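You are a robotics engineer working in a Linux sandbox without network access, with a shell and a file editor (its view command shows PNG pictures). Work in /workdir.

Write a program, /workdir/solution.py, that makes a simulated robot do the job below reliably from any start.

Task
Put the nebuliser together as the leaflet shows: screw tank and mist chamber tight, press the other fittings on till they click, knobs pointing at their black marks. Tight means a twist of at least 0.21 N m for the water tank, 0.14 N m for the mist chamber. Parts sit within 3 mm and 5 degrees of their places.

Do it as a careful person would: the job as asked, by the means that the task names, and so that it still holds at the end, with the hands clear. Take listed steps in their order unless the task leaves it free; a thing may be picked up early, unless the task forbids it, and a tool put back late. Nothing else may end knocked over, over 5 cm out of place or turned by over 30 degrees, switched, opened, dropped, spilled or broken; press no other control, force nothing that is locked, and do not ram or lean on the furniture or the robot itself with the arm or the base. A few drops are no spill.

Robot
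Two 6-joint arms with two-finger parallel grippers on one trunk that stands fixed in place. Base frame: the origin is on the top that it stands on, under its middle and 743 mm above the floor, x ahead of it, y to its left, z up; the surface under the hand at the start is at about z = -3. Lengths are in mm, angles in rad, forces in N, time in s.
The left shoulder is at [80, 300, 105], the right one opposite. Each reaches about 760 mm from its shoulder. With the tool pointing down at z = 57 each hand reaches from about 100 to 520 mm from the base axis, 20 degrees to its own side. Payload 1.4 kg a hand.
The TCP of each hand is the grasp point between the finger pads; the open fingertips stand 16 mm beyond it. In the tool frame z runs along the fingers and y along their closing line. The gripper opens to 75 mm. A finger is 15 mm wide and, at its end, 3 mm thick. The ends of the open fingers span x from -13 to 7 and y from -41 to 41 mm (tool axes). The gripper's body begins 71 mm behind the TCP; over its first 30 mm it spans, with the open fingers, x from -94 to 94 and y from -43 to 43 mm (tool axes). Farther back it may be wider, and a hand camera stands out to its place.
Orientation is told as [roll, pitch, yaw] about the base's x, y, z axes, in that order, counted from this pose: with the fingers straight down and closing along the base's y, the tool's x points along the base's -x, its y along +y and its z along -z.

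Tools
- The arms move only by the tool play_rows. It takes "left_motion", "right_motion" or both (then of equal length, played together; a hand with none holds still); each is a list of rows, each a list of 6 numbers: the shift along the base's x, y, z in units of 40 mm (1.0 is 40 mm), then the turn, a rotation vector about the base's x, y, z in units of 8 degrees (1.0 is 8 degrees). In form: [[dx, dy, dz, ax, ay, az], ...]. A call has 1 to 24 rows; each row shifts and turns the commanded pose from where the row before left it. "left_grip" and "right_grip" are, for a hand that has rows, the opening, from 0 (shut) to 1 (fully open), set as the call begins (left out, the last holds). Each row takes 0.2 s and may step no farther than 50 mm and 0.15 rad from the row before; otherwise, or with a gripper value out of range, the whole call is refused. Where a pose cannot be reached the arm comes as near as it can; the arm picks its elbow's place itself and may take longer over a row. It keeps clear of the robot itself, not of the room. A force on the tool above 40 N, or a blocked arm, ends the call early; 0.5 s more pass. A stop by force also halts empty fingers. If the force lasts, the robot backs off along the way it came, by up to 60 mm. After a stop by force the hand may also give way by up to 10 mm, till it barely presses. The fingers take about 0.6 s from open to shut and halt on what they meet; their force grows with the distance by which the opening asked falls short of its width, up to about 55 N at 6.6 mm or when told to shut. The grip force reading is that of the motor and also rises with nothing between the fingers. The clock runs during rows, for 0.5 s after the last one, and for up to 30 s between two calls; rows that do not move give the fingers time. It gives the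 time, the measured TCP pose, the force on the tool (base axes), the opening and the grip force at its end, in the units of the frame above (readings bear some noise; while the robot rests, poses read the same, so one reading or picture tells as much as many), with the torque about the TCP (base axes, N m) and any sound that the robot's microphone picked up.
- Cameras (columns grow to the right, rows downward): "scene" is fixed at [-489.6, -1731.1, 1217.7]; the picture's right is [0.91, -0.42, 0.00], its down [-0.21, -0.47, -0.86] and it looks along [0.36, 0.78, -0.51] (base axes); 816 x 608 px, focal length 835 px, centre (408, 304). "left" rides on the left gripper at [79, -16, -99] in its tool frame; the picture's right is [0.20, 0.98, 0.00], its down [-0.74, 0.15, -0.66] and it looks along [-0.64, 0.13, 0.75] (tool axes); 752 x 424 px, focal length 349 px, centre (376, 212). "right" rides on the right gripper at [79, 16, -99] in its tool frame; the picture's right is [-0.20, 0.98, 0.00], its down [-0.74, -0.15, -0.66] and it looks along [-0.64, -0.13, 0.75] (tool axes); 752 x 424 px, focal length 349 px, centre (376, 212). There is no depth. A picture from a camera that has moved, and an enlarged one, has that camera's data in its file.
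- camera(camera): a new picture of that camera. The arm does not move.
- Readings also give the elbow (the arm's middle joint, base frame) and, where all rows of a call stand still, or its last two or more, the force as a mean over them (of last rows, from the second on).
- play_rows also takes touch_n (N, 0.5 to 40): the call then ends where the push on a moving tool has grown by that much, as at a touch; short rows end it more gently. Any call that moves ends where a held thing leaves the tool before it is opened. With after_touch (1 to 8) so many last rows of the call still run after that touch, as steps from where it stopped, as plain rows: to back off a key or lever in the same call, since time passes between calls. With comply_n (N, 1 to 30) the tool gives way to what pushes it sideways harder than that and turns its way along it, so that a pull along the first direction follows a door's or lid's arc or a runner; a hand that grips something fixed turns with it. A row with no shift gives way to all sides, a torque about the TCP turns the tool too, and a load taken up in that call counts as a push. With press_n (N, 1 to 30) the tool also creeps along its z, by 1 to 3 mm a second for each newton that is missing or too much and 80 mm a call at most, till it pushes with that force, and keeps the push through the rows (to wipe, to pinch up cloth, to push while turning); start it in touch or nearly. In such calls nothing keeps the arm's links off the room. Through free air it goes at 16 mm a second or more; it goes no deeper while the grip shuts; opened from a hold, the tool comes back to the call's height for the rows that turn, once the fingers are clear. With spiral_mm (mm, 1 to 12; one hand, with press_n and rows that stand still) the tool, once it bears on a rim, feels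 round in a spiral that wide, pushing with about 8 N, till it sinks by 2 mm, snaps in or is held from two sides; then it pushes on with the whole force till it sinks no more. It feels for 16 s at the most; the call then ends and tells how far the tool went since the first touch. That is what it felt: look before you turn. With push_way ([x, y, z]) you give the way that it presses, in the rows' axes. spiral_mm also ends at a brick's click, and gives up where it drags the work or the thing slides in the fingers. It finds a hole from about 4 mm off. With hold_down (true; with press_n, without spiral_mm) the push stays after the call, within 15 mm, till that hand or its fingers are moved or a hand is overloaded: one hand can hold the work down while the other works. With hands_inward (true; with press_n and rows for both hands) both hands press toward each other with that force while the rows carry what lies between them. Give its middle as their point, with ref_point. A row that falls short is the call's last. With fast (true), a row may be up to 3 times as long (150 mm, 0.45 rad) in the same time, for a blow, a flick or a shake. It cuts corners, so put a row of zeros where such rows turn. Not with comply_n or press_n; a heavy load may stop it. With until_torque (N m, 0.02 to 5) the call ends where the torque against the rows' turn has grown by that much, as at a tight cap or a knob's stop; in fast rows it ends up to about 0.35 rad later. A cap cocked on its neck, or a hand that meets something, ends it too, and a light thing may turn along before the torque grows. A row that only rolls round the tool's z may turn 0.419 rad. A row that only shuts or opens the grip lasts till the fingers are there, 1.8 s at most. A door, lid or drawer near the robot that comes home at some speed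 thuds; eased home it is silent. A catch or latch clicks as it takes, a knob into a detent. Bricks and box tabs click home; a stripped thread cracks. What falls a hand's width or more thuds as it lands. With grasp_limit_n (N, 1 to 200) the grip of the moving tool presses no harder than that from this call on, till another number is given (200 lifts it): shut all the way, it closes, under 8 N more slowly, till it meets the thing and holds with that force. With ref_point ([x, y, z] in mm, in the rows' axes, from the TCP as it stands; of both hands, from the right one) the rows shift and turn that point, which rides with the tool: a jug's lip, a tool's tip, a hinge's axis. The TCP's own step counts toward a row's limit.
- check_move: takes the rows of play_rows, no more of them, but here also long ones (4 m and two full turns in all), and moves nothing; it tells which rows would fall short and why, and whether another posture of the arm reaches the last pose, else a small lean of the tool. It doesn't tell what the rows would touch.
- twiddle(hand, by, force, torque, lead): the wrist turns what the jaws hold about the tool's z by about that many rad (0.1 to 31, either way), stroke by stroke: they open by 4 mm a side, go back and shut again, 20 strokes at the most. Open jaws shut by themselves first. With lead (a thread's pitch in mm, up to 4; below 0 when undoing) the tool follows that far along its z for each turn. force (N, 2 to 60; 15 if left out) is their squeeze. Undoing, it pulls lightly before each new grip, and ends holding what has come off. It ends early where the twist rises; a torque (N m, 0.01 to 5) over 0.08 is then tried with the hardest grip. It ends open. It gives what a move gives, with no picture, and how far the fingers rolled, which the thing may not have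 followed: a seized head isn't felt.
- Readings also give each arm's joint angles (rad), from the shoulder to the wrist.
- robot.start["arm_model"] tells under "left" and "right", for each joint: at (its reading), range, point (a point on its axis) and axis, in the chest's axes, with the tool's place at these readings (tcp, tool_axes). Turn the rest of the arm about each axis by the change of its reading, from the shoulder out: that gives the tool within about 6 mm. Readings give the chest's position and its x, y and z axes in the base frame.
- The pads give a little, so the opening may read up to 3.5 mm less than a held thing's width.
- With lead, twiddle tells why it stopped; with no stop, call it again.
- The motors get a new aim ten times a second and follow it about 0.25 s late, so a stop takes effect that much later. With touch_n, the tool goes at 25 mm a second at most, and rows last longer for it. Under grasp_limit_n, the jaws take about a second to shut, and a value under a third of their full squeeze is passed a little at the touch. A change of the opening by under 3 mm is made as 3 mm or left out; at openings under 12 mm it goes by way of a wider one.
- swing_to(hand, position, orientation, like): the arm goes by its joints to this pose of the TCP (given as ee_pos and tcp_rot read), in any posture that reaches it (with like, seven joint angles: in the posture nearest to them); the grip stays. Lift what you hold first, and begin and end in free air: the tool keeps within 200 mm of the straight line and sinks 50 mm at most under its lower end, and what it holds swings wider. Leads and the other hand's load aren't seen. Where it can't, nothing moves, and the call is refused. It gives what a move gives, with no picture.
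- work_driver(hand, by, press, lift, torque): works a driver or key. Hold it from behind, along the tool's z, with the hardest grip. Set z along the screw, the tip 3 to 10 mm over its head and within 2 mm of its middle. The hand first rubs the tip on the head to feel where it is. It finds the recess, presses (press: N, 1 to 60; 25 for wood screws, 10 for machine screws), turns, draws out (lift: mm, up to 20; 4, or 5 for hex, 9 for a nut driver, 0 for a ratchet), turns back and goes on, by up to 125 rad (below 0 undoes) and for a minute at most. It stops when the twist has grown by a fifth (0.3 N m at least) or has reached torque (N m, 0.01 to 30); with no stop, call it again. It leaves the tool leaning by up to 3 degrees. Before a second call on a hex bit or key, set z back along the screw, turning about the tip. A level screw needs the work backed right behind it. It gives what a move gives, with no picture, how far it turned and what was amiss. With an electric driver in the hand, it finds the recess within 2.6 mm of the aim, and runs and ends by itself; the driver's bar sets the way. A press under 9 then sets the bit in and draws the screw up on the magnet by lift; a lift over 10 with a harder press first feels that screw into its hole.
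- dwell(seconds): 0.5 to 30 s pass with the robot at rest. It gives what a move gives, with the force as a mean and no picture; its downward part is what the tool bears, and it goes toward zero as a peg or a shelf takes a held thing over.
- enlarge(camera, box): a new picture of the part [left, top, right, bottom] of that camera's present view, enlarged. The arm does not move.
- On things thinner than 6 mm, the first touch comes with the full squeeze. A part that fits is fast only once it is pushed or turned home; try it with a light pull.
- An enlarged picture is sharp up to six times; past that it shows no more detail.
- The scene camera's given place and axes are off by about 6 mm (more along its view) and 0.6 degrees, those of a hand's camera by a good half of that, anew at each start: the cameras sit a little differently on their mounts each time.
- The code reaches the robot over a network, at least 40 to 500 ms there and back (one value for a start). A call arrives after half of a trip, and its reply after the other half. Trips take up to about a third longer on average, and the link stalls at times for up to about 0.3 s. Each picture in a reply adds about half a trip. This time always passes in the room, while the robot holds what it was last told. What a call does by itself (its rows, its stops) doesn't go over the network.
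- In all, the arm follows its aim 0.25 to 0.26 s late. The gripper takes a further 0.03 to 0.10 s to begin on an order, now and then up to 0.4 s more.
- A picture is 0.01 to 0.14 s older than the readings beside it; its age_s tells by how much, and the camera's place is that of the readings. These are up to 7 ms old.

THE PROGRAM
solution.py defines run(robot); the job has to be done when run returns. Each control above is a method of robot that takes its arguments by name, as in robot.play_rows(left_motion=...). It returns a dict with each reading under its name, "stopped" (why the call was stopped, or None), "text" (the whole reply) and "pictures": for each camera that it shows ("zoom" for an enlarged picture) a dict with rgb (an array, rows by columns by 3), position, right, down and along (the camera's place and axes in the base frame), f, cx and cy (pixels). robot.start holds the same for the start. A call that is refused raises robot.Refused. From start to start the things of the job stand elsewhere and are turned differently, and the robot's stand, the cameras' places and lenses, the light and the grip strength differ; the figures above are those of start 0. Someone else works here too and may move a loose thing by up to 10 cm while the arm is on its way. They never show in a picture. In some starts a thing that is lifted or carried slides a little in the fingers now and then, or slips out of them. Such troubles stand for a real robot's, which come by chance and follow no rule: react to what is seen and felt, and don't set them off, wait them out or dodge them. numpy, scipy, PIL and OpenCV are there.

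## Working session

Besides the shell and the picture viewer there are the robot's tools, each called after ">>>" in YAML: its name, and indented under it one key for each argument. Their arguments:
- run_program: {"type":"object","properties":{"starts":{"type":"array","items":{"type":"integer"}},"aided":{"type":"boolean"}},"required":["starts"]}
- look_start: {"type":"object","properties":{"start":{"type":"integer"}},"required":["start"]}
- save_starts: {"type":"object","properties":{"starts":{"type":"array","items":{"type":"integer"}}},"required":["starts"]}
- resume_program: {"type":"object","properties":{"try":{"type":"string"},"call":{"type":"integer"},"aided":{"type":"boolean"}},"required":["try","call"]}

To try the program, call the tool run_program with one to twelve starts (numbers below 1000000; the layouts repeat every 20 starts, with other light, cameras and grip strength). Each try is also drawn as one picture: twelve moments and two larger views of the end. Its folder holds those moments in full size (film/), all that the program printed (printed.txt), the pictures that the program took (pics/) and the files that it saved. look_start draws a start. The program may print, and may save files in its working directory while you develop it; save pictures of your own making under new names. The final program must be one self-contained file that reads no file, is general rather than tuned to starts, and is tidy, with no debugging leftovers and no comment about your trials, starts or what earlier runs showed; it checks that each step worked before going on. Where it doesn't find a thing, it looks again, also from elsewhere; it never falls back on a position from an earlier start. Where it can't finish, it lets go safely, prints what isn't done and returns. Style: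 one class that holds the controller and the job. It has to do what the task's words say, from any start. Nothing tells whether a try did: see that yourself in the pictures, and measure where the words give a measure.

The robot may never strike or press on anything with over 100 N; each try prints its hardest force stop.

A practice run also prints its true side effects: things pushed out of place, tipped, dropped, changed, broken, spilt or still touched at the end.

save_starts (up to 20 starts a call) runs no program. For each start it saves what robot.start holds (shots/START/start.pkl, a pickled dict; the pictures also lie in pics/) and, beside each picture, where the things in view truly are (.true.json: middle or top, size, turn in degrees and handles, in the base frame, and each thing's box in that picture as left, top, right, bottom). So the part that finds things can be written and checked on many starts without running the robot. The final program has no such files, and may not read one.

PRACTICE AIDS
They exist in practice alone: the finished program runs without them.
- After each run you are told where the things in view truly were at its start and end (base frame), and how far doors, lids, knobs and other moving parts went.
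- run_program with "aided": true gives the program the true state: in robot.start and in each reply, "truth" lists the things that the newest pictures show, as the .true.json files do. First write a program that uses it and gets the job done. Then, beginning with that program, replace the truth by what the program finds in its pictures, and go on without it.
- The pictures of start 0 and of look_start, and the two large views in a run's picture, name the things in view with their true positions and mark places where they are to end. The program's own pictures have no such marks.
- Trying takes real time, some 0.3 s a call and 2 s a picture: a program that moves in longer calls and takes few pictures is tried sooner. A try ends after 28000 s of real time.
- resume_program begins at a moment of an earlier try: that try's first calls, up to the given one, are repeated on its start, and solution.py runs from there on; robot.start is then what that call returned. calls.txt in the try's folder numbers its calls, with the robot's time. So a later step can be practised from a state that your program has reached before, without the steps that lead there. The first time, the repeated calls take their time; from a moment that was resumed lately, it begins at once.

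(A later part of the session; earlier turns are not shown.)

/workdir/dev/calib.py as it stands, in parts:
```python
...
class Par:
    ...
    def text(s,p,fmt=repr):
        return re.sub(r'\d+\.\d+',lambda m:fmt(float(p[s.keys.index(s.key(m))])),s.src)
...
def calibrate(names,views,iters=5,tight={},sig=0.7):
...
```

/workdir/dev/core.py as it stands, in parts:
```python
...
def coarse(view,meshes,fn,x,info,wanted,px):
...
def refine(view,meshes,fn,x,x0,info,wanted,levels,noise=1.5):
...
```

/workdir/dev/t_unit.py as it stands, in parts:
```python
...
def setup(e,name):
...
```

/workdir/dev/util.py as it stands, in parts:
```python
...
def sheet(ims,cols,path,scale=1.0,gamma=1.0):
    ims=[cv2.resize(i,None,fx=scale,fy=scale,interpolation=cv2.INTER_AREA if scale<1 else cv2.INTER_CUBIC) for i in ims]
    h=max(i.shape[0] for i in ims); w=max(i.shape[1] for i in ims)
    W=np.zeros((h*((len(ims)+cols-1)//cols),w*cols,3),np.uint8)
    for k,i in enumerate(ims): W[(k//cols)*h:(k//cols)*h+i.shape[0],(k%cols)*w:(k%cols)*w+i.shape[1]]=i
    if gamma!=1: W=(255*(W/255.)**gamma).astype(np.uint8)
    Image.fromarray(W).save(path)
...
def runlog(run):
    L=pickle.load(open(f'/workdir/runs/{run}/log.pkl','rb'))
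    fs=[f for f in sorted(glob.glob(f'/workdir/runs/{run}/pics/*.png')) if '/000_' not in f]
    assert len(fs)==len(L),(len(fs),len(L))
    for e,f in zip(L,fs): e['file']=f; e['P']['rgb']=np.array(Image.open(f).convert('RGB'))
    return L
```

```bash
cd /workdir && for f in dev/calib.py dev/core.py dev/full.py dev/t_unit.py dev/util.py dev/t_fing.py dev/rig.py; do echo "#### $f"; cat $f; done
```

```text
#### dev/calib.py
# refine the float literals of one shape function against many pictures
from util import runlog,sheet,pickle
import core,re,sys
from core import *
from t_unit import setup
FN={'unit':'unit_shape()','water tank':'tank_shape()','dose cup':'cup_shape()','mist baffle':'baffle_shape()','mist chamber':'chamber_shape()','air filter':'filter_shape()','battery pack':'battery_shape()','filter cover':'cover_shape()','mist knob':'knob_shape("teal")','timer knob':'knob_shape("orange")','pleated tube':'tube_shape()','mouthpiece':'mouthpiece_shape()','finger+':'finger_shape(1)','finger-':'finger_shape(-1)'}
class Par:
    def __init__(s,name):
        s.all=open('/workdir/src/b_shapes.py').read(); f=FN[name].split('(')[0]
        s.a=s.all.index('def '+f); s.b=s.all.index('\n\n\n',s.a); s.src=s.all[s.a:s.b]
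        s.m=list(re.finditer(r'\d+\.\d+',s.src)); s.key=lambda m:(m.group(),s.src[:m.start()].rstrip('-')[-1]=='(')
        s.keys=list(dict.fromkeys(map(s.key,s.m))); s.p0=np.array([float(k[0]) for k in s.keys])
    def text(s,p,fmt=repr):
        return re.sub(r'\d+\.\d+',lambda m:fmt(float(p[s.keys.index(s.key(m))])),s.src)
    def mesh(s,p,name):
        g=dict(vars(core)); exec(s.text(p),g); return eval(FN[name],g)
    def save(s,p): open('/workdir/src/b_shapes.py','w').write(s.all[:s.a]+s.text(p,lambda v:repr(round(v,2)))+s.all[s.b:])
def calibrate(names,views,iters=5,tight={},sig=0.7):
    # views: dicts v,meshes,fn,x,x0,info,idx(list of mesh indices for names),wanted
    P=Par(names[0]); p=P.p0.copy(); pin=np.diag([1/tight.get(k[0],sig)**2 for k in P.keys])
    for it in range(iters):
        M=[P.mesh(p,n) for n in names]; dV=[np.array([(P.mesh(p+1e-3*e,n).points-m.points)/1e-3 for e in np.eye(len(p))]) for n,m in zip(names,M)]
        H=pin.copy(); g=pin@(P.p0-p); st=[]
        for V in views:
            for i,m in zip(V['idx'],M):
                if i is not None: V['meshes'][i]=m
            V['x'],E=refine(V['v'],V['meshes'],V['fn'],V['x'],V['x0'],V['info'],V['wanted'],(2,) if it<2 else (1,)); V['E']=E
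            if E is None: continue
            v=shrunk(V['v'],2 if it<2 else 1); x,y,z=E.point.T; n=E.normal
            pull=np.c_[n,-(n[:,0]*x+n[:,1]*y)/z]*(v.f/z)[:,None]; Jp=np.zeros((len(z),len(p)))
            for i,d in zip(V['idx'],dV):
                if i is None: continue
                o=E.body==i; D=E.share[o]*d[:,E.ends[o,0]]+(1-E.share[o])*d[:,E.ends[o,1]]
                Jp[o]=np.einsum('pnk,nk->np',D,pull[o]@E.F[i][:3,:3])
            W=E.W/1.5**2; A=np.linalg.inv(V['info']+E.H); B=Jp.T@(E.J*W[:,None])
            H+=Jp.T@(Jp*W[:,None])-B@A@B.T; g+=Jp.T@(W*E.res)
            o=np.isin(E.body,[i for i in V['idx'] if i is not None])
            if o.any(): st.append((E.W[o].mean(),np.sqrt((E.W*E.res**2)[o].sum()/(1e-9+E.W[o].sum()))))
        p=p+np.linalg.solve(H,g)
        if it in(2,iters-1): print(names[0],it,len(st),np.mean(st,0).round(3))
    return P,p
if __name__=='__main__':
    views=[]
    for run in ('006_start2','006_start9'):
        L=runlog(run); X=pickle.load(open(f'fit_{run}_unit.pkl','rb'))
        for i,x in X.items():
            v,meshes,fn,s=setup(L[i],'unit')
            views.append(dict(v=v,meshes=meshes,fn=fn,x=x,x0=x*0,info=np.diag(1/np.array([10]*3+[.05]*3+[3]*3+[.005]*3)**2),idx=[0],wanted=[0,1,2][:len(meshes)]))
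    P,p=calibrate(['unit'],views,7)
    print(P.text(p,lambda v:'%.2f'%v)); P.save(p)
    SHAPES['unit']=P.mesh(p,'unit')
    hv=[V for V in views if len(V['meshes'])>1]
    for V in hv: V['idx']=[1,2]
    P,p=calibrate(['finger+','finger-'],hv,7,sig=1.5)
    print(P.text(p,lambda v:'%.2f'%v)); P.save(p)
    print(np.array([V['x'][6:9] for V in hv[::5]]).round(1).tolist())
#### dev/core.py
import sys
for _f in ('a_geometry','b_shapes','c_vision'):
    exec(open(f'/workdir/src/{_f}.py').read())
def numslopes(fn,x):
    F=np.array(fn(x)); return F,np.array([(np.array(fn(x+1e-5*e))-F)/1e-5 for e in np.eye(len(x))])
def coarse(view,meshes,fn,x,info,wanted,px):
    k=max(1,int(round(px/14))); v=shrunk(view,k); F,dF=numslopes(fn,x)
    E=visible_edges(v,meshes,F,wanted,1.5)
    if len(E.body)<10: return x
    r=np.arange(-14,15); sh=np.stack(np.meshgrid(r,r),-1).reshape(-1,2)
    S=edge_scores(looks(v.rgb),E.pixel[:,None]+sh,E.normal[:,None],E.paint).mean(0)
    S=cv2.GaussianBlur(S.reshape(29,29),(0,0),0.7).ravel()
    b=sh[S.argmax()]
    J=np.vstack([edge_slopes(v,E,dF,np.tile(d,(len(E.body),1))) for d in ([1,0],[0,1.])]); t=np.repeat(b,len(E.body))
    w=10/len(t)
    return x+np.linalg.solve(info+w*J.T@J,w*J.T@t)
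def refine(view,meshes,fn,x,x0,info,wanted,levels,noise=1.5):
    for k in levels:
        v=shrunk(view,k); F,dF=numslopes(fn,x)
        E=visible_edges(v,meshes,F,wanted,3 if k==1 else 2)
        if len(E.body)<10: return x,None
        t,w=find_edges(v,E,6); J=edge_slopes(v,E,dF,E.normal); d=np.zeros(len(x))
        for sg in (2.5,2,1.5,1.2,1,.8,.7,.7):
            p=w*np.exp(-0.5*((t-(J@d)[:,None])/sg)**2); tot=p.sum(1)
            tb=(p*t).sum(1)/(tot+1e-9); W=tot/(tot+0.15)/noise**2
            H=J.T@(J*W[:,None]); d=np.linalg.solve(info+H,J.T@(W*tb)+info@(x0-x))
        x=x+d
    E.res=tb-J@d; E.tb=tb; E.W=W*noise**2; E.J=J; E.H=H; E.F=F
    return x,E
def draw(view,E,scale=1):
    im=(255*np.clip(view.rgb/200,0,1)**.7).astype(np.uint8)
    if scale!=1: im=cv2.resize(im,None,fx=scale,fy=scale,interpolation=cv2.INTER_CUBIC)
    if E is not None:
        for p,w in zip(E.pixel,getattr(E,'W',np.ones(len(E.body)))):
            u,v=np.round((p+.5)*scale-.5).astype(int); im[v:v+2,u:u+2]=(255,255,0) if w>0.4 else (255,0,0)
    return im
#### dev/full.py
import glob,pickle,json,time
for _f in sorted(glob.glob('/workdir/src/*.py')): _s=globals().get('_s','')+open(_f).read()
open('/workdir/dev/_all.py','w').write(_s)
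exec(compile(_s,'/workdir/dev/_all.py','exec'))
from util import sheet,runlog
np.set_printoptions(suppress=True,linewidth=170)
def draw(view,Es,scale=1):
    im=(255*np.clip(view.rgb/200,0,1)**.7).astype(np.uint8)
    if scale!=1: im=cv2.resize(im,None,fx=scale,fy=scale,interpolation=cv2.INTER_AREA if scale<1 else cv2.INTER_CUBIC)
    for E in Es:
        for p,w in zip(E.pixel,getattr(E,'W',np.ones(len(E.body)))):
            u,v=np.round((p+.5)*scale-.5).astype(int); im[v:v+1+(scale>=1),u:u+1+(scale>=1)]=(255,255,0) if w>0.4 else (255,0,0)
    return im
def shot(n): return pickle.load(open(f'/workdir/shots/{n}/start.pkl','rb'))
#### dev/t_unit.py
from util import runlog,sheet,pickle
from core import *
from rig import readR
import time
def setup(e,name):
    v=develop(e['P']); t=e['truth']['nebuliser unit' if name=='unit' else name]; s=e['truth']['nebuliser unit']['size'][0]/230
    R=rot_z(np.radians(t['yaw'])); c=np.array([*t['centre'][:2],t['foot_top_z'][0]])
    if name=='mouthpiece': c=c+R@[0,10.6*s,0]
    B=inverse(v.told)@pose(c,R); meshes=[SHAPES[name]]; extra=[]
    h=e['cam']
    if h!='scene':
        T=inverse(v.told)@pose(e['o'][h+'_ee_pos'],readR(e['o'][h+'_tcp_rot'])); w=e['o'][h+'_gripper_width']/2
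        meshes+=[SHAPES[k] for k in ('finger+','finger-','palm')]; extra=[T@pose([0,w,0]),T@pose([0,-w,0]),T]
    fn=lambda x:[nudge(x[:6])@B@np.diag([s,s,s,1])]+[nudge(x[6:12])@T for T in extra]
    return v,meshes,fn,s
if __name__=='__main__':
  ims=[]
  for run in ('006_start2','006_start9'):
    L=runlog(run); out={}
    for i,e in enumerate(L):
        if e['tag'] not in('cal','nebuliser unit','full'): continue
        t0=time.time(); v,meshes,fn,s=setup(e,'unit')
        info=np.diag(1/np.array([6]*3+[.05]*3+[2]*3+[.005]*3)**2); x0=np.zeros(12)
        x=coarse(v,meshes,fn,x0,info,[0],v.f*(0.13 if e['cam']!='scene' else .025))
        x,E=refine(v,meshes,fn,x,x0,info,[0],(4,4,2))
        x,E=refine(v,meshes,fn,x,x0,info,[0,1,2][:len(meshes)],(2,2,1,1,1))
        u=E.body==0
        if i%6==0: print(run,i,e['cam'],x[:3].round(1),np.degrees(x[3:6]).round(1),x[6:9].round(1),u.sum(),E.W[u].mean().round(2),np.sqrt((E.W*E.res**2)[u].sum()/E.W[u].sum()).round(2),round(time.time()-t0,2))
        out[i]=x
        if i in (0,30,33,60) and run[-1]=='2': ims.append(draw(v,E)[:424,:752])
    pickle.dump(out,open(f'fit_{run}_unit.pkl','wb'))
  sheet(ims[1:3],2,'../pics/a.png')
#### dev/util.py
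import json, glob, numpy as np, cv2
from PIL import Image
def load(p):
    p=p[:-4] if p.endswith('.png') else p
    d=json.load(open(p+'.json'))
    for k in ('position','right','down','along'): d[k]=np.array(d[k],float)
    d['rgb']=np.array(Image.open(p+'.png').convert('RGB'))
    return d
def proj(P,X):
    d=np.asarray(X,float)-P['position']; z=d@P['along']
    return np.stack([P['cx']+P['f']*(d@P['right'])/z, P['cy']+P['f']*(d@P['down'])/z],-1)
def ray(P,uv):
    uv=np.asarray(uv,float)
    return P['along']+((uv[...,0]-P['cx'])/P['f'])[...,None]*P['right']+((uv[...,1]-P['cy'])/P['f'])[...,None]*P['down']
def onz(P,uv,z):
    r=ray(P,uv); return P['position']+r*((z-P['position'][2])/r[...,2])[...,None]
def sheet(ims,cols,path,scale=1.0,gamma=1.0):
    ims=[cv2.resize(i,None,fx=scale,fy=scale,interpolation=cv2.INTER_AREA if scale<1 else cv2.INTER_CUBIC) for i in ims]
    h=max(i.shape[0] for i in ims); w=max(i.shape[1] for i in ims)
    W=np.zeros((h*((len(ims)+cols-1)//cols),w*cols,3),np.uint8)
    for k,i in enumerate(ims): W[(k//cols)*h:(k//cols)*h+i.shape[0],(k%cols)*w:(k%cols)*w+i.shape[1]]=i
    if gamma!=1: W=(255*(W/255.)**gamma).astype(np.uint8)
    Image.fromarray(W).save(path)
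import pickle
def runlog(run):
    L=pickle.load(open(f'/workdir/runs/{run}/log.pkl','rb'))
    fs=[f for f in sorted(glob.glob(f'/workdir/runs/{run}/pics/*.png')) if '/000_' not in f]
    assert len(fs)==len(L),(len(fs),len(L))
    for e,f in zip(L,fs): e['file']=f; e['P']['rgb']=np.array(Image.open(f).convert('RGB'))
    return L
#### dev/t_fing.py
from full import *
st=shot(0); A=Assembler(SimpleNamespace(start=st)); a=A.arms['left']; q=a.at+np.random.uniform(-.5,.5,(5,6)); print(abs(backward(a,forward(a,q))-q).max())
for n in range(0,20,2):
    st=shot(n); A=Assembler(SimpleNamespace(start=st)); line=[n]
    for h in HANDS:
        v=develop(st['pictures'][h]); v.camera=h; t=time.time(); m=A.match(v,[(h,f) for f in FINGERS]); sl=A.slots[h,'mount']
        line+=[round(m.quality,2),round(m.surprise,1),(m.state[sl]*[1,1,1,57,57,57]).round(1),np.sqrt(np.diag(m.covariance)[sl])[:3].round(1),round(time.time()-t,2)]
    print(*line)
#### dev/rig.py
import numpy as np, pickle, time
from scipy.spatial.transform import Rotation as Rot
DOWN=np.diag([-1.,1,-1]); Z=np.array([0,0,1.])
def rv(v): return Rot.from_rotvec(v).as_matrix()
def lg(R): return Rot.from_matrix(R).as_rotvec()
def Rz(a): return rv([0,0,a])
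def unit(v): return v/np.linalg.norm(v)
def ang(ax,a,b):
    a=a-ax*(ax@a); b=b-ax*(ax@b); return np.arctan2(ax@np.cross(a,b),a@b)
def toolR(yaw,tilt=0,roll=0): return Rz(yaw)@rv([0,-tilt,0])@rv([roll,0,0])@DOWN
def readR(e): return Rot.from_euler('xyz',e).as_matrix()@DOWN
class Kin:
    def __init__(s,start,side):
        m=start['arm_model'][side]; k=[0,1,3,4,5,6]; c=np.array(start['chest position'])
        c=np.array([0,0,105.])
        s.at=np.array(m['at'])[k]; s.rng=np.array(m['range'])[k]; s.P=np.array(m['point'])[k]+c
        s.A=np.array([unit(np.array(m['axis'][i])) for i in k]); s.p0=np.array(m['tcp'])+c
        s.R0=Rot.from_matrix(np.array(m['tool_axes']).T).as_matrix()
        s.W0=s.P[5]+s.A[5]*((s.P[4]-s.P[5])@s.A[5])
    def fk(s,q,full=False):
        R=np.eye(3); t=np.zeros(3); Ps=[];As=[]
        Q=rv(s.A*(np.asarray(q)-s.at)[:,None])
        for i in range(6):
            Ps.append(R@s.P[i]+t); As.append(R@s.A[i])
            t=t+R@(s.P[i]-Q[i]@s.P[i]); R=R@Q[i]
        if full: return R@s.p0+t,R@s.R0,np.array(Ps),np.array(As)
        return R@s.p0+t,R@s.R0
    def ik(s,p,R):
        D=R@s.R0.T; W=p+D@(s.W0-s.p0); d=np.zeros(6); A=s.A
        d[0]=ang(A[0],s.W0-s.P[0],W-s.P[0]); B=rv(-A[0]*d[0])
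        W=s.P[0]+B@(W-s.P[0]); D=B@D; a6=D@A[5]
        a5=unit(np.cross(A[1],a6))*np.sign(np.cross(A[1],A[5])@A[4])
        pit=ang(A[1],A[4],a5); B=rv(A[1]*pit); D=B.T@D
        d[4]=ang(A[4],A[5],D@A[5]); D=rv(-A[4]*d[4])@D
        d[5]=ang(A[5],A[4],D@A[4])
        E=W-B@(s.W0-s.P[3])-s.P[1]; u=s.P[2]-s.P[1]; f=s.P[3]-s.P[2]
        c=(E@E-u@u-f@f)/(2*np.linalg.norm(u)*np.linalg.norm(f))
        if abs(c)>1: return None
        d[2]=np.arccos(c)-ang(A[1],u,f)
        d[1]=ang(A[1],u+rv(A[1]*d[2])@f,E); d[3]=pit-d[1]-d[2]
        return s.at+d
    def margin(s,p,R):
        q=s.ik(np.asarray(p,float),R)
        return -9 if q is None else min((q-s.rng[:,0]).min(),(s.rng[:,1]-q).min())
class Rig:
    def __init__(s,robot):
        s.r=robot; s.o=robot.start; s.log=[]; s.n=0
        st=robot.start if 'arm_model' in robot.start else pickle.load(open('/workdir/shots/0/start.pkl','rb'))
        s.k={h:Kin(st,h) for h in ('left','right')}
        s.cmd={h:s.pose(h) for h in s.k}
        s.truth={}; s.upd(robot.start)
    def upd(s,o):
        for t in o.get('truth',[]): s.truth[t['name']]=t
    def pose(s,h): return np.array(s.o[h+'_ee_pos']),readR(s.o[h+'_tcp_rot'])
    def q(s,h): return np.array(s.o[h+'_joint angles'])[[0,1,3,4,5,6]]
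    def play(s,h,rows,grip=None,**kw):
        a={h+'_motion':[list(map(float,r)) for r in rows]}
        if grip is not None: a[h+'_grip']=float(grip)
        s.o=s.r.play_rows(**a,**kw); s.upd(s.o); return s.o
    def go(s,h,p,R,step=25,rstep=0.1,**kw):
        p0,R0=s.cmd[h]; p=np.asarray(p,float); d=p-p0; w=lg(R@R0.T)
        n=max(1,int(np.ceil(max(np.linalg.norm(d)/step,np.linalg.norm(w)/rstep))))
        rows=[np.r_[d/n/40,np.degrees(w)/n/8]]*n
        for i in range(0,n,24):
            s.play(h,rows[i:i+24],**kw)
            if s.o['stopped']: print('STOP',s.o['stopped']); s.cmd[h]=s.pose(h); return False
        s.cmd[h]=(p,R); return True
    def pic(s,cam,box=None,tag=''):
        o=s.r.camera(camera=cam) if box is None else s.r.enlarge(camera=cam,box=[int(round(b)) for b in box])
        s.upd(o); s.n+=1
        P=list(o['pictures'].values())[0]
        s.log.append(dict(n=s.n,cam=cam,box=box,tag=tag,o={k:v for k,v in s.o.items() if k not in('pictures','text','truth')},cmd=dict(s.cmd),truth=dict(s.truth),P={k:v for k,v in P.items() if k!='rgb'}))
        pickle.dump(s.log,open('log.pkl','wb'))
        return P
    def show(s,h,tag=''):
        o=s.o
        extra=[l for l in o['text'].split('\n') if not l.startswith(('left_','right_','chest','time_s')) and 'allow a turn' not in l]
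        print(tag,o['time_s'],o[h+'_ee_pos'],o[h+'_tcp_rot'],'F',o[h+'_force'],'T',o[h+'_torque'],'w',o[h+'_gripper_width'],o[h+'_grasp_force'],extra)
CAM={'left':(np.array([79.,-16.4,-99]),np.array([[0.2026,0.9793,0],[-0.738,0.1528,-0.6572],[-0.6436,0.1331,0.7537]])),
     'right':(np.array([79.,16.4,-99]),np.array([[-0.2026,0.9793,0],[-0.738,-0.1528,-0.6572],[-0.6436,-0.1331,0.7537]]))}
def camof(h,p,R,f=349.2):
    c,A=CAM[h]; return dict(position=p+R@c,right=R@A[0],down=R@A[1],along=R@A[2],f=f,cx=376,cy=212)
def pj(P,X):
    d=np.asarray(X,float)-P['position']; z=d@P['along']
    return np.stack([P['cx']+P['f']*(d@P['right'])/z, P['cy']+P['f']*(d@P['down'])/z],-1)
def corners(t,grow=0):
    s=np.array(t['size'])/2+grow
    return np.array([np.array(t['centre'])+Rz(np.radians(t['yaw']))@(s*[a,b,c]) for a in(-1,1) for b in(-1,1) for c in(-1,1)])
def boxof(P,X,pad=0):
    uv=pj(P,X); W,H=2*P['cx'],2*P['cy']; lo=uv.min(0)-pad; hi=uv.max(0)+pad
    return [np.clip(lo[0],0,W-20),np.clip(lo[1],0,H-20),np.clip(hi[0],20,W),np.clip(hi[1],20,H)]
```

View /workdir/pics/leaf.png

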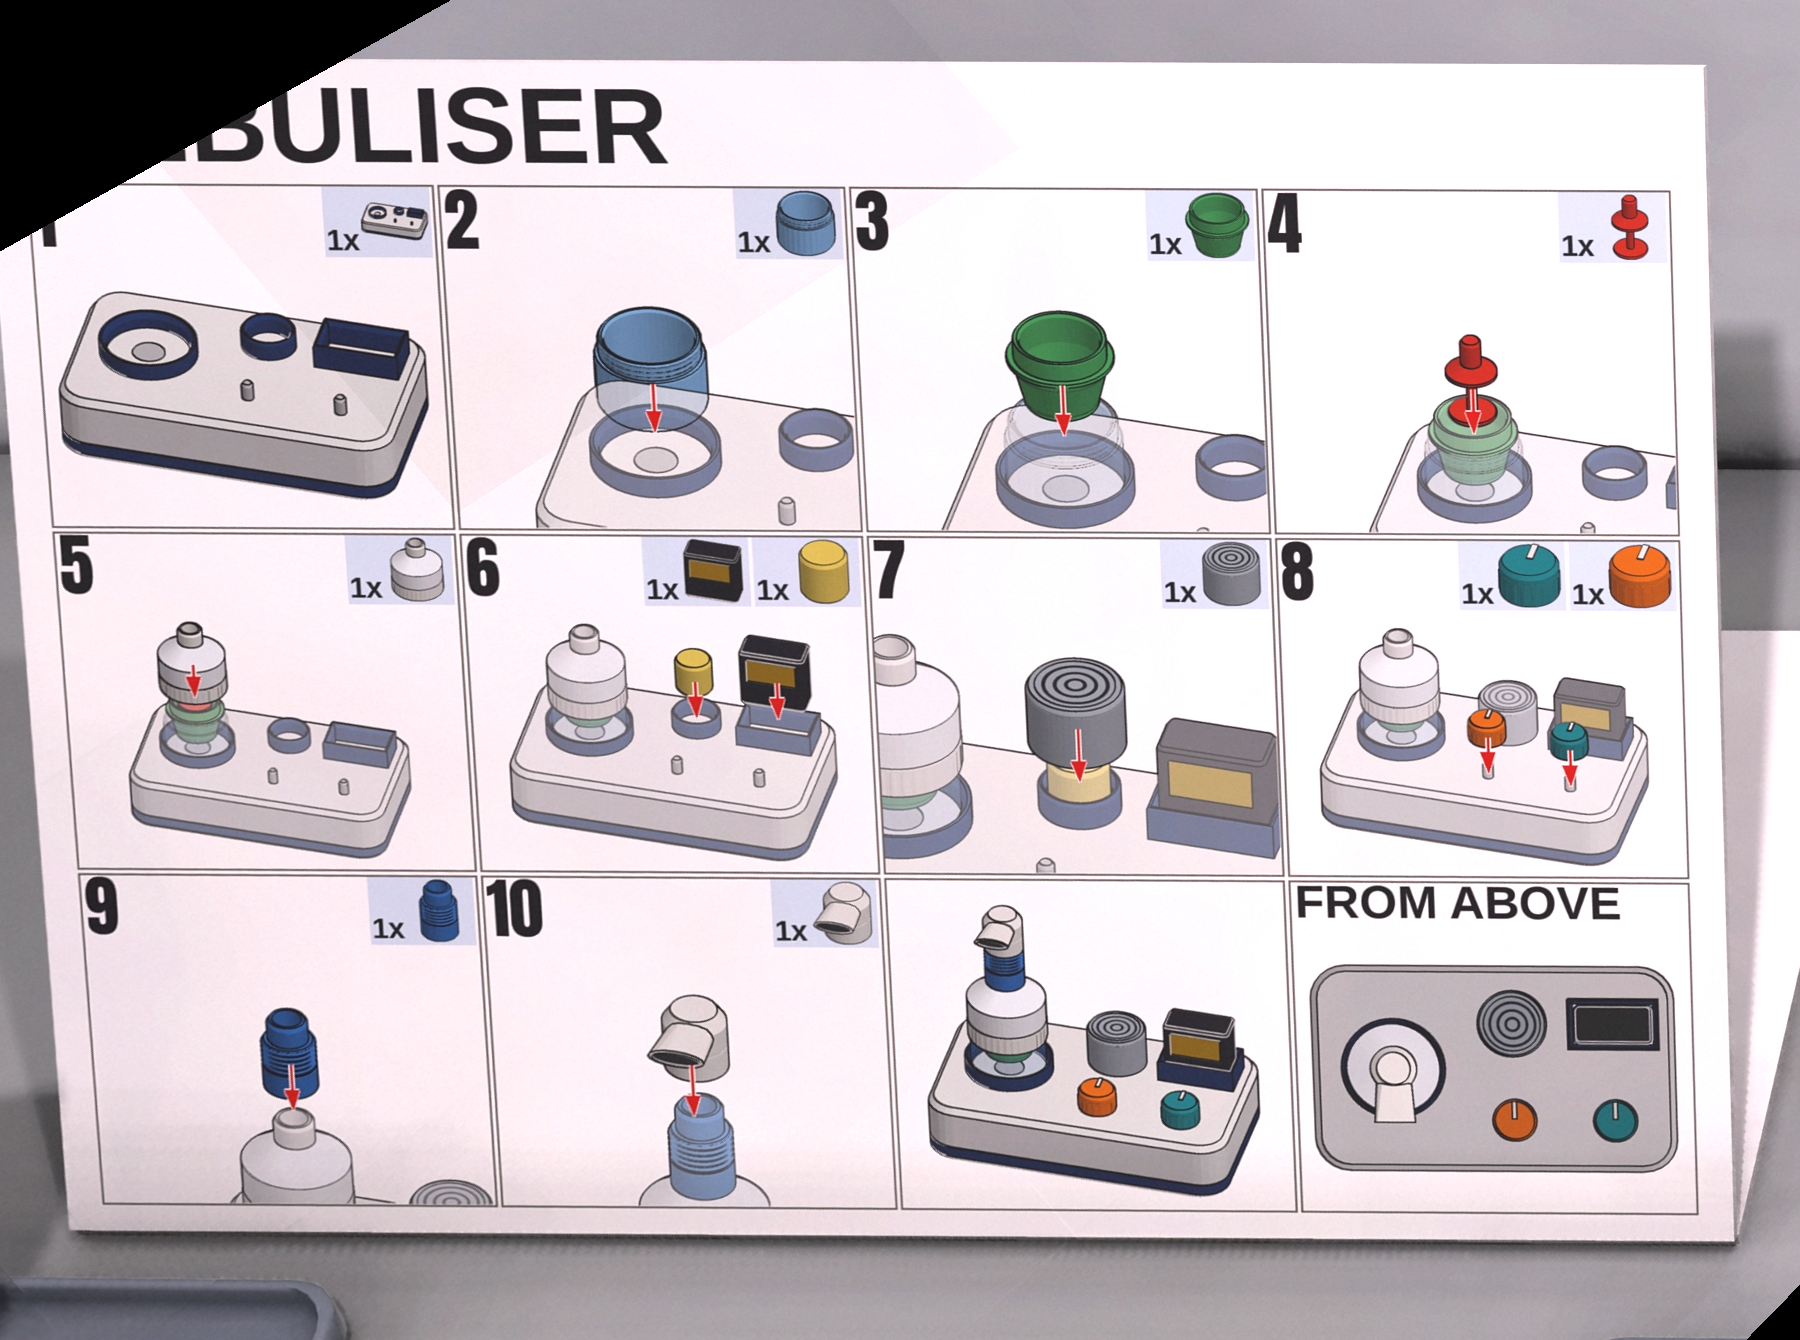

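```bash
cd /workdir/dev && cat > t_parts.py <<'E'
from util import runlog,sheet,pickle
from core import *
from t_unit import setup
import collections,sys
LS={run:runlog(run) for run in ('006_start2','006_start9')}
for run,L in LS.items():
    print(run,collections.Counter((e['tag'],e['cam']) for e in L))
    print(list(L[-1]['truth']))
E
python t_parts.py
```

```text
006_start2 Counter({('cal', 'left'): 24, ('cal', 'right'): 24, ('dose cup', 'left'): 2, ('mist baffle', 'left'): 2, ('water tank', 'left'): 2, ('mist chamber', 'left'): 2, ('pleated tube', 'left'): 2, ('mouthpiece', 'right'): 2, ('filter cover', 'right'): 2, ('battery pack', 'right'): 2, ('nebuliser unit', 'scene'): 1, ('dose cup', 'scene'): 1, ('mist baffle', 'scene'): 1, ('air filter', 'scene'): 1, ('water tank', 'scene'): 1, ('mist chamber', 'scene'): 1, ('pleated tube', 'scene'): 1, ('mouthpiece', 'scene'): 1, ('filter cover', 'scene'): 1, ('battery pack', 'scene'): 1, ('timer knob', 'scene'): 1, ('mist knob', 'scene'): 1, ('full', 'left'): 1, ('air filter', 'right'): 1, ('mist knob', 'right'): 1, ('full', 'right'): 1})
['nebuliser unit', 'dose cup', 'mist baffle', 'air filter', 'water tank', 'mist chamber', 'pleated tube', 'mouthpiece', 'filter cover', 'battery pack', 'timer knob', 'mist knob', 'chamber tray', 'controls tray', 'nebuliser leaflet']
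006_start9 Counter({('cal', 'left'): 24, ('cal', 'right'): 24, ('dose cup', 'left'): 2, ('mist baffle', 'left'): 2, ('water tank', 'left'): 2, ('mist chamber', 'left'): 2, ('pleated tube', 'left'): 2, ('mouthpiece', 'right'): 2, ('filter cover', 'right'): 2, ('battery pack', 'right'): 2, ('nebuliser unit', 'scene'): 1, ('dose cup', 'scene'): 1, ('mist baffle', 'scene'): 1, ('air filter', 'scene'): 1, ('water tank', 'scene'): 1, ('mist chamber', 'scene'): 1, ('pleated tube', 'scene'): 1, ('mouthpiece', 'scene'): 1, ('filter cover', 'scene'): 1, ('battery pack', 'scene'): 1, ('mist knob', 'scene'): 1, ('full', 'left'): 1, ('air filter', 'right'): 1, ('mist knob', 'right'): 1, ('full', 'right'): 1})
['nebuliser unit', 'dose cup', 'mist baffle', 'air filter', 'water tank', 'mist chamber', 'pleated tube', 'mouthpiece', 'filter cover', 'battery pack', 'mist knob', 'chamber tray', 'controls tray', 'nebuliser leaflet', 'timer knob']
```

```bash
cd /workdir/dev && cat > t_parts.py <<'E'
from util import runlog,sheet,pickle
from core import *
from t_unit import setup
from calib import calibrate
import collections,sys
LS={run:runlog(run) for run in ('006_start2','006_start9')}
NAMES=['water tank','dose cup','mist baffle','mist chamber','pleated tube','air filter','battery pack','filter cover','mist knob','mouthpiece']
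def crop(v,E,size=300):
    o=E.body==0; lo=E.pixel[o].min(0); hi=E.pixel[o].max(0); c=(lo+hi)/2; r=(hi-lo).max()/2*1.15
    k=size/2/r; M=np.array([[k,0,size/2-k*c[0]],[0,k,size/2-k*c[1]]])
    im=cv2.warpAffine((255*np.clip(v.rgb/200,0,1)**.7).astype(np.uint8),M,(size,size),flags=cv2.INTER_CUBIC)
    for p,w in zip(E.pixel[o],E.W[o]):
        u,vv=np.round(M@[*p,1]).astype(int); im[vv:vv+1,u:u+1]=(255,255,0) if w>0.4 else (255,0,0)
    return im
def getviews(name):
    views=[]
    for run,L in LS.items():
        for e in L:
            if e['tag']!=name: continue
            v,meshes,fn,s=setup(e,name)
            info=np.diag(1/np.array([6]*3+[.04 if e['cam']!='scene' else .01]*3+[2]*3+[.005]*3)**2); x0=np.zeros(12)
            x=coarse(v,meshes,fn,x0,info,[0],v.f*(0.13 if e['cam']!='scene' else .025))
            x,E=refine(v,meshes,fn,x,x0,info,[0],(6,4,4,2,2,2))
            if E is None: print('none',name,run); continue
            views.append(dict(v=v,meshes=meshes,fn=fn,x=x,x0=x0,info=info,idx=[0],wanted=[0],E=E))
    return views
if __name__=='__main__':
    ims=[]
    for name in [NAMES[int(a)] for a in sys.argv[1:]]:
        V=getviews(name); row=[crop(x['v'],x['E']) for x in V]
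        print(name,[round(x['E'].W.mean(),2) for x in V])
        ims+=row+[row[0]*0]*(6-len(row))
    sheet(ims,6,'../pics/a.png'); print('done')
E
python t_parts.py 0 1 2 3 4
```

```text
water tank [np.float64(0.44), np.float64(0.63), np.float64(0.61), np.float64(0.57), np.float64(0.66), np.float64(0.58)]
dose cup [np.float64(0.7), np.float64(0.68), np.float64(0.59), np.float64(0.66), np.float64(0.64), np.float64(0.58)]
mist baffle [np.float64(0.7), np.float64(0.72), np.float64(0.67), np.float64(0.68), np.float64(0.64), np.float64(0.68)]
mist chamber [np.float64(0.72), np.float64(0.72), np.float64(0.72), np.float64(0.71), np.float64(0.7), np.float64(0.72)]
pleated tube [np.float64(0.64), np.float64(0.69), np.float64(0.64), np.float64(0.62), np.float64(0.7), np.float64(0.66)]
done
```

View /workdir/pics/a.png

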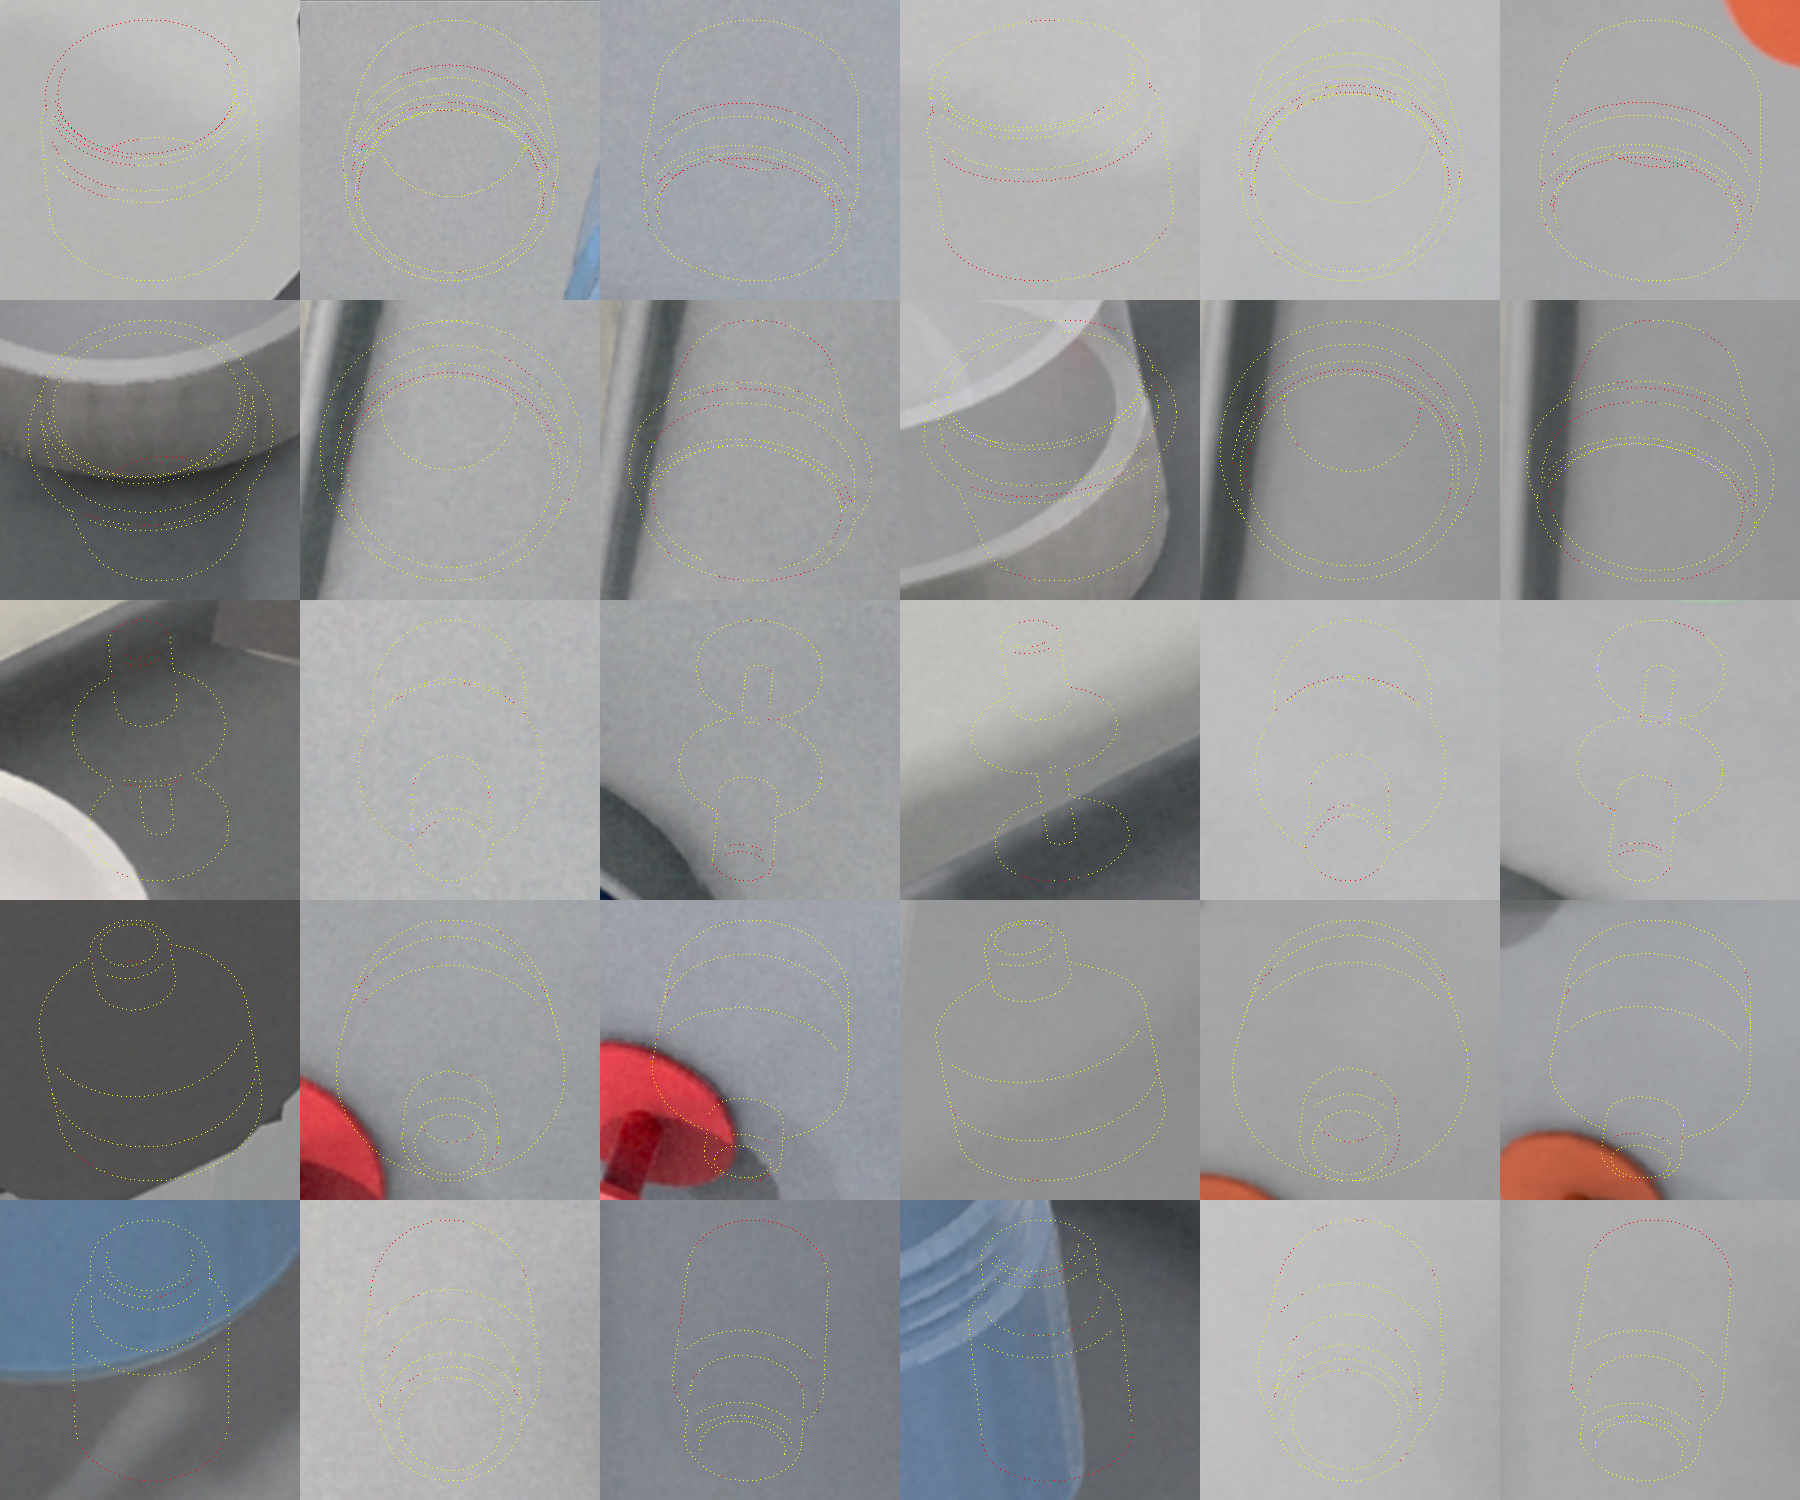

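```bash
cd /workdir/dev && cp ../src/b_shapes.py /tmp/b_shapes_before.py && python - <<'E'
s=open('t_parts.py').read()
s=s.replace("""V=getviews(name); row=[crop(x['v'],x['E']) for x in V]
        print(name,[round(x['E'].W.mean(),2) for x in V])""","""V=getviews(name); P,p=calibrate([name],V,6,tight=TIGHT[name],sig=0.8); print(P.text(p,lambda v:'%.2f'%v)); row=[crop(x['v'],x['E']) for x in V]
        print(name,[float(round(x['E'].W.mean(),2)) for x in V])""")
s=s.replace("def crop","""TIGHT={'water tank':{'42.0':.03,'28.0':.05},'dose cup':{'38.0':.03,'25.6':.08},'mist baffle':{'54.0':.03,'15.0':.05},'mist chamber':{'64.0':.03,'29.7':.08},'pleated tube':{'45.0':.03,'14.7':.06},
'air filter':{'28.0':.03,'14.0':.04},'battery pack':{'50.0':.03,'22.0':.03,'10.0':.03,'13.0':.03},'filter cover':{'32.0':.03,'22.0':.05},'mist knob':{'18.0':.03,'14.0':.04,'18.2':.1},'mouthpiece':{'32.5':.03,'14.7':.06}}
def crop""")
s=s.replace("size=300","size=260").replace("im[vv:vv+1,u:u+1]","im[vv:vv+1,u:u+1]")
open('t_parts.py','w').write(s)
E
python t_parts.py 0 1 2 3 4
```

```text
water tank 2 6 [0.584 0.518]
water tank 5 6 [0.65  0.441]
def tank_shape():
    return turned("water", [(26.30, 0), (28.06, 2.97), (28.06, 31.61), (25.97, 32.28), (25.97, 40.66), (23.96, 41.99),
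                            (23.89, 41.99), (22.99, 40.74), (22.99, 3.39), (0, 3.39)])
water tank [0.48, 0.73, 0.69, 0.68, 0.68, 0.64]
dose cup 2 6 [0.65  0.604]
dose cup 5 6 [0.68  0.493]
def cup_shape():
    return turned("green", [(17.25, 0), (22.68, 22.33), (22.68, 26.31), (25.70, 26.31), (25.70, 27.81), (22.25, 27.81),
                            (22.25, 37.99), (20.25, 37.99), (19.16, 36.11), (19.16, 23.00), (15.00, 3.00), (0, 3.00)])
dose cup [0.73, 0.72, 0.64, 0.69, 0.67, 0.62]
mist baffle 2 6 [0.741 0.356]
mist baffle 5 6 [0.751 0.305]
def baffle_shape():
    return turned("red", [(14.11, 1.18), (14.11, 2.55), (2.82, 2.55), (2.82, 29.89), (15.00, 29.89), (15.00, 31.87),
                          (5.95, 37.29), (5.95, 52.43), (4.98, 53.99), (0, 53.99)], sides=36)
mist baffle [0.79, 0.75, 0.75, 0.75, 0.73, 0.74]
mist chamber 2 6 [0.709 0.384]
mist chamber 5 6 [0.719 0.345]
def chamber_shape():
    return turned(["grey", "clear", "clear", "white", "white", "white", "grey", "clear"],
                  [(29.90, 0), (29.90, 15.35), (29.77, 35.65), (11.05, 49.91), (11.05, 61.78), (9.65, 63.98), (7.89, 63.98),
                   (7.89, 49.91), (0, 49.91)])
mist chamber [0.74, 0.72, 0.72, 0.74, 0.68, 0.71]
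pleated tube 2 6 [0.62  0.352]
pleated tube 5 6 [0.622 0.313]
def tube_shape():
    return turned("blue", [(14.70, 0), (14.70, 29.32), (11.04, 32.02), (11.04, 42.69), (9.62, 45.00), (7.88, 45.00),
                           (7.88, 0)])
pleated tube [0.62, 0.66, 0.59, 0.62, 0.64, 0.59]
done
```

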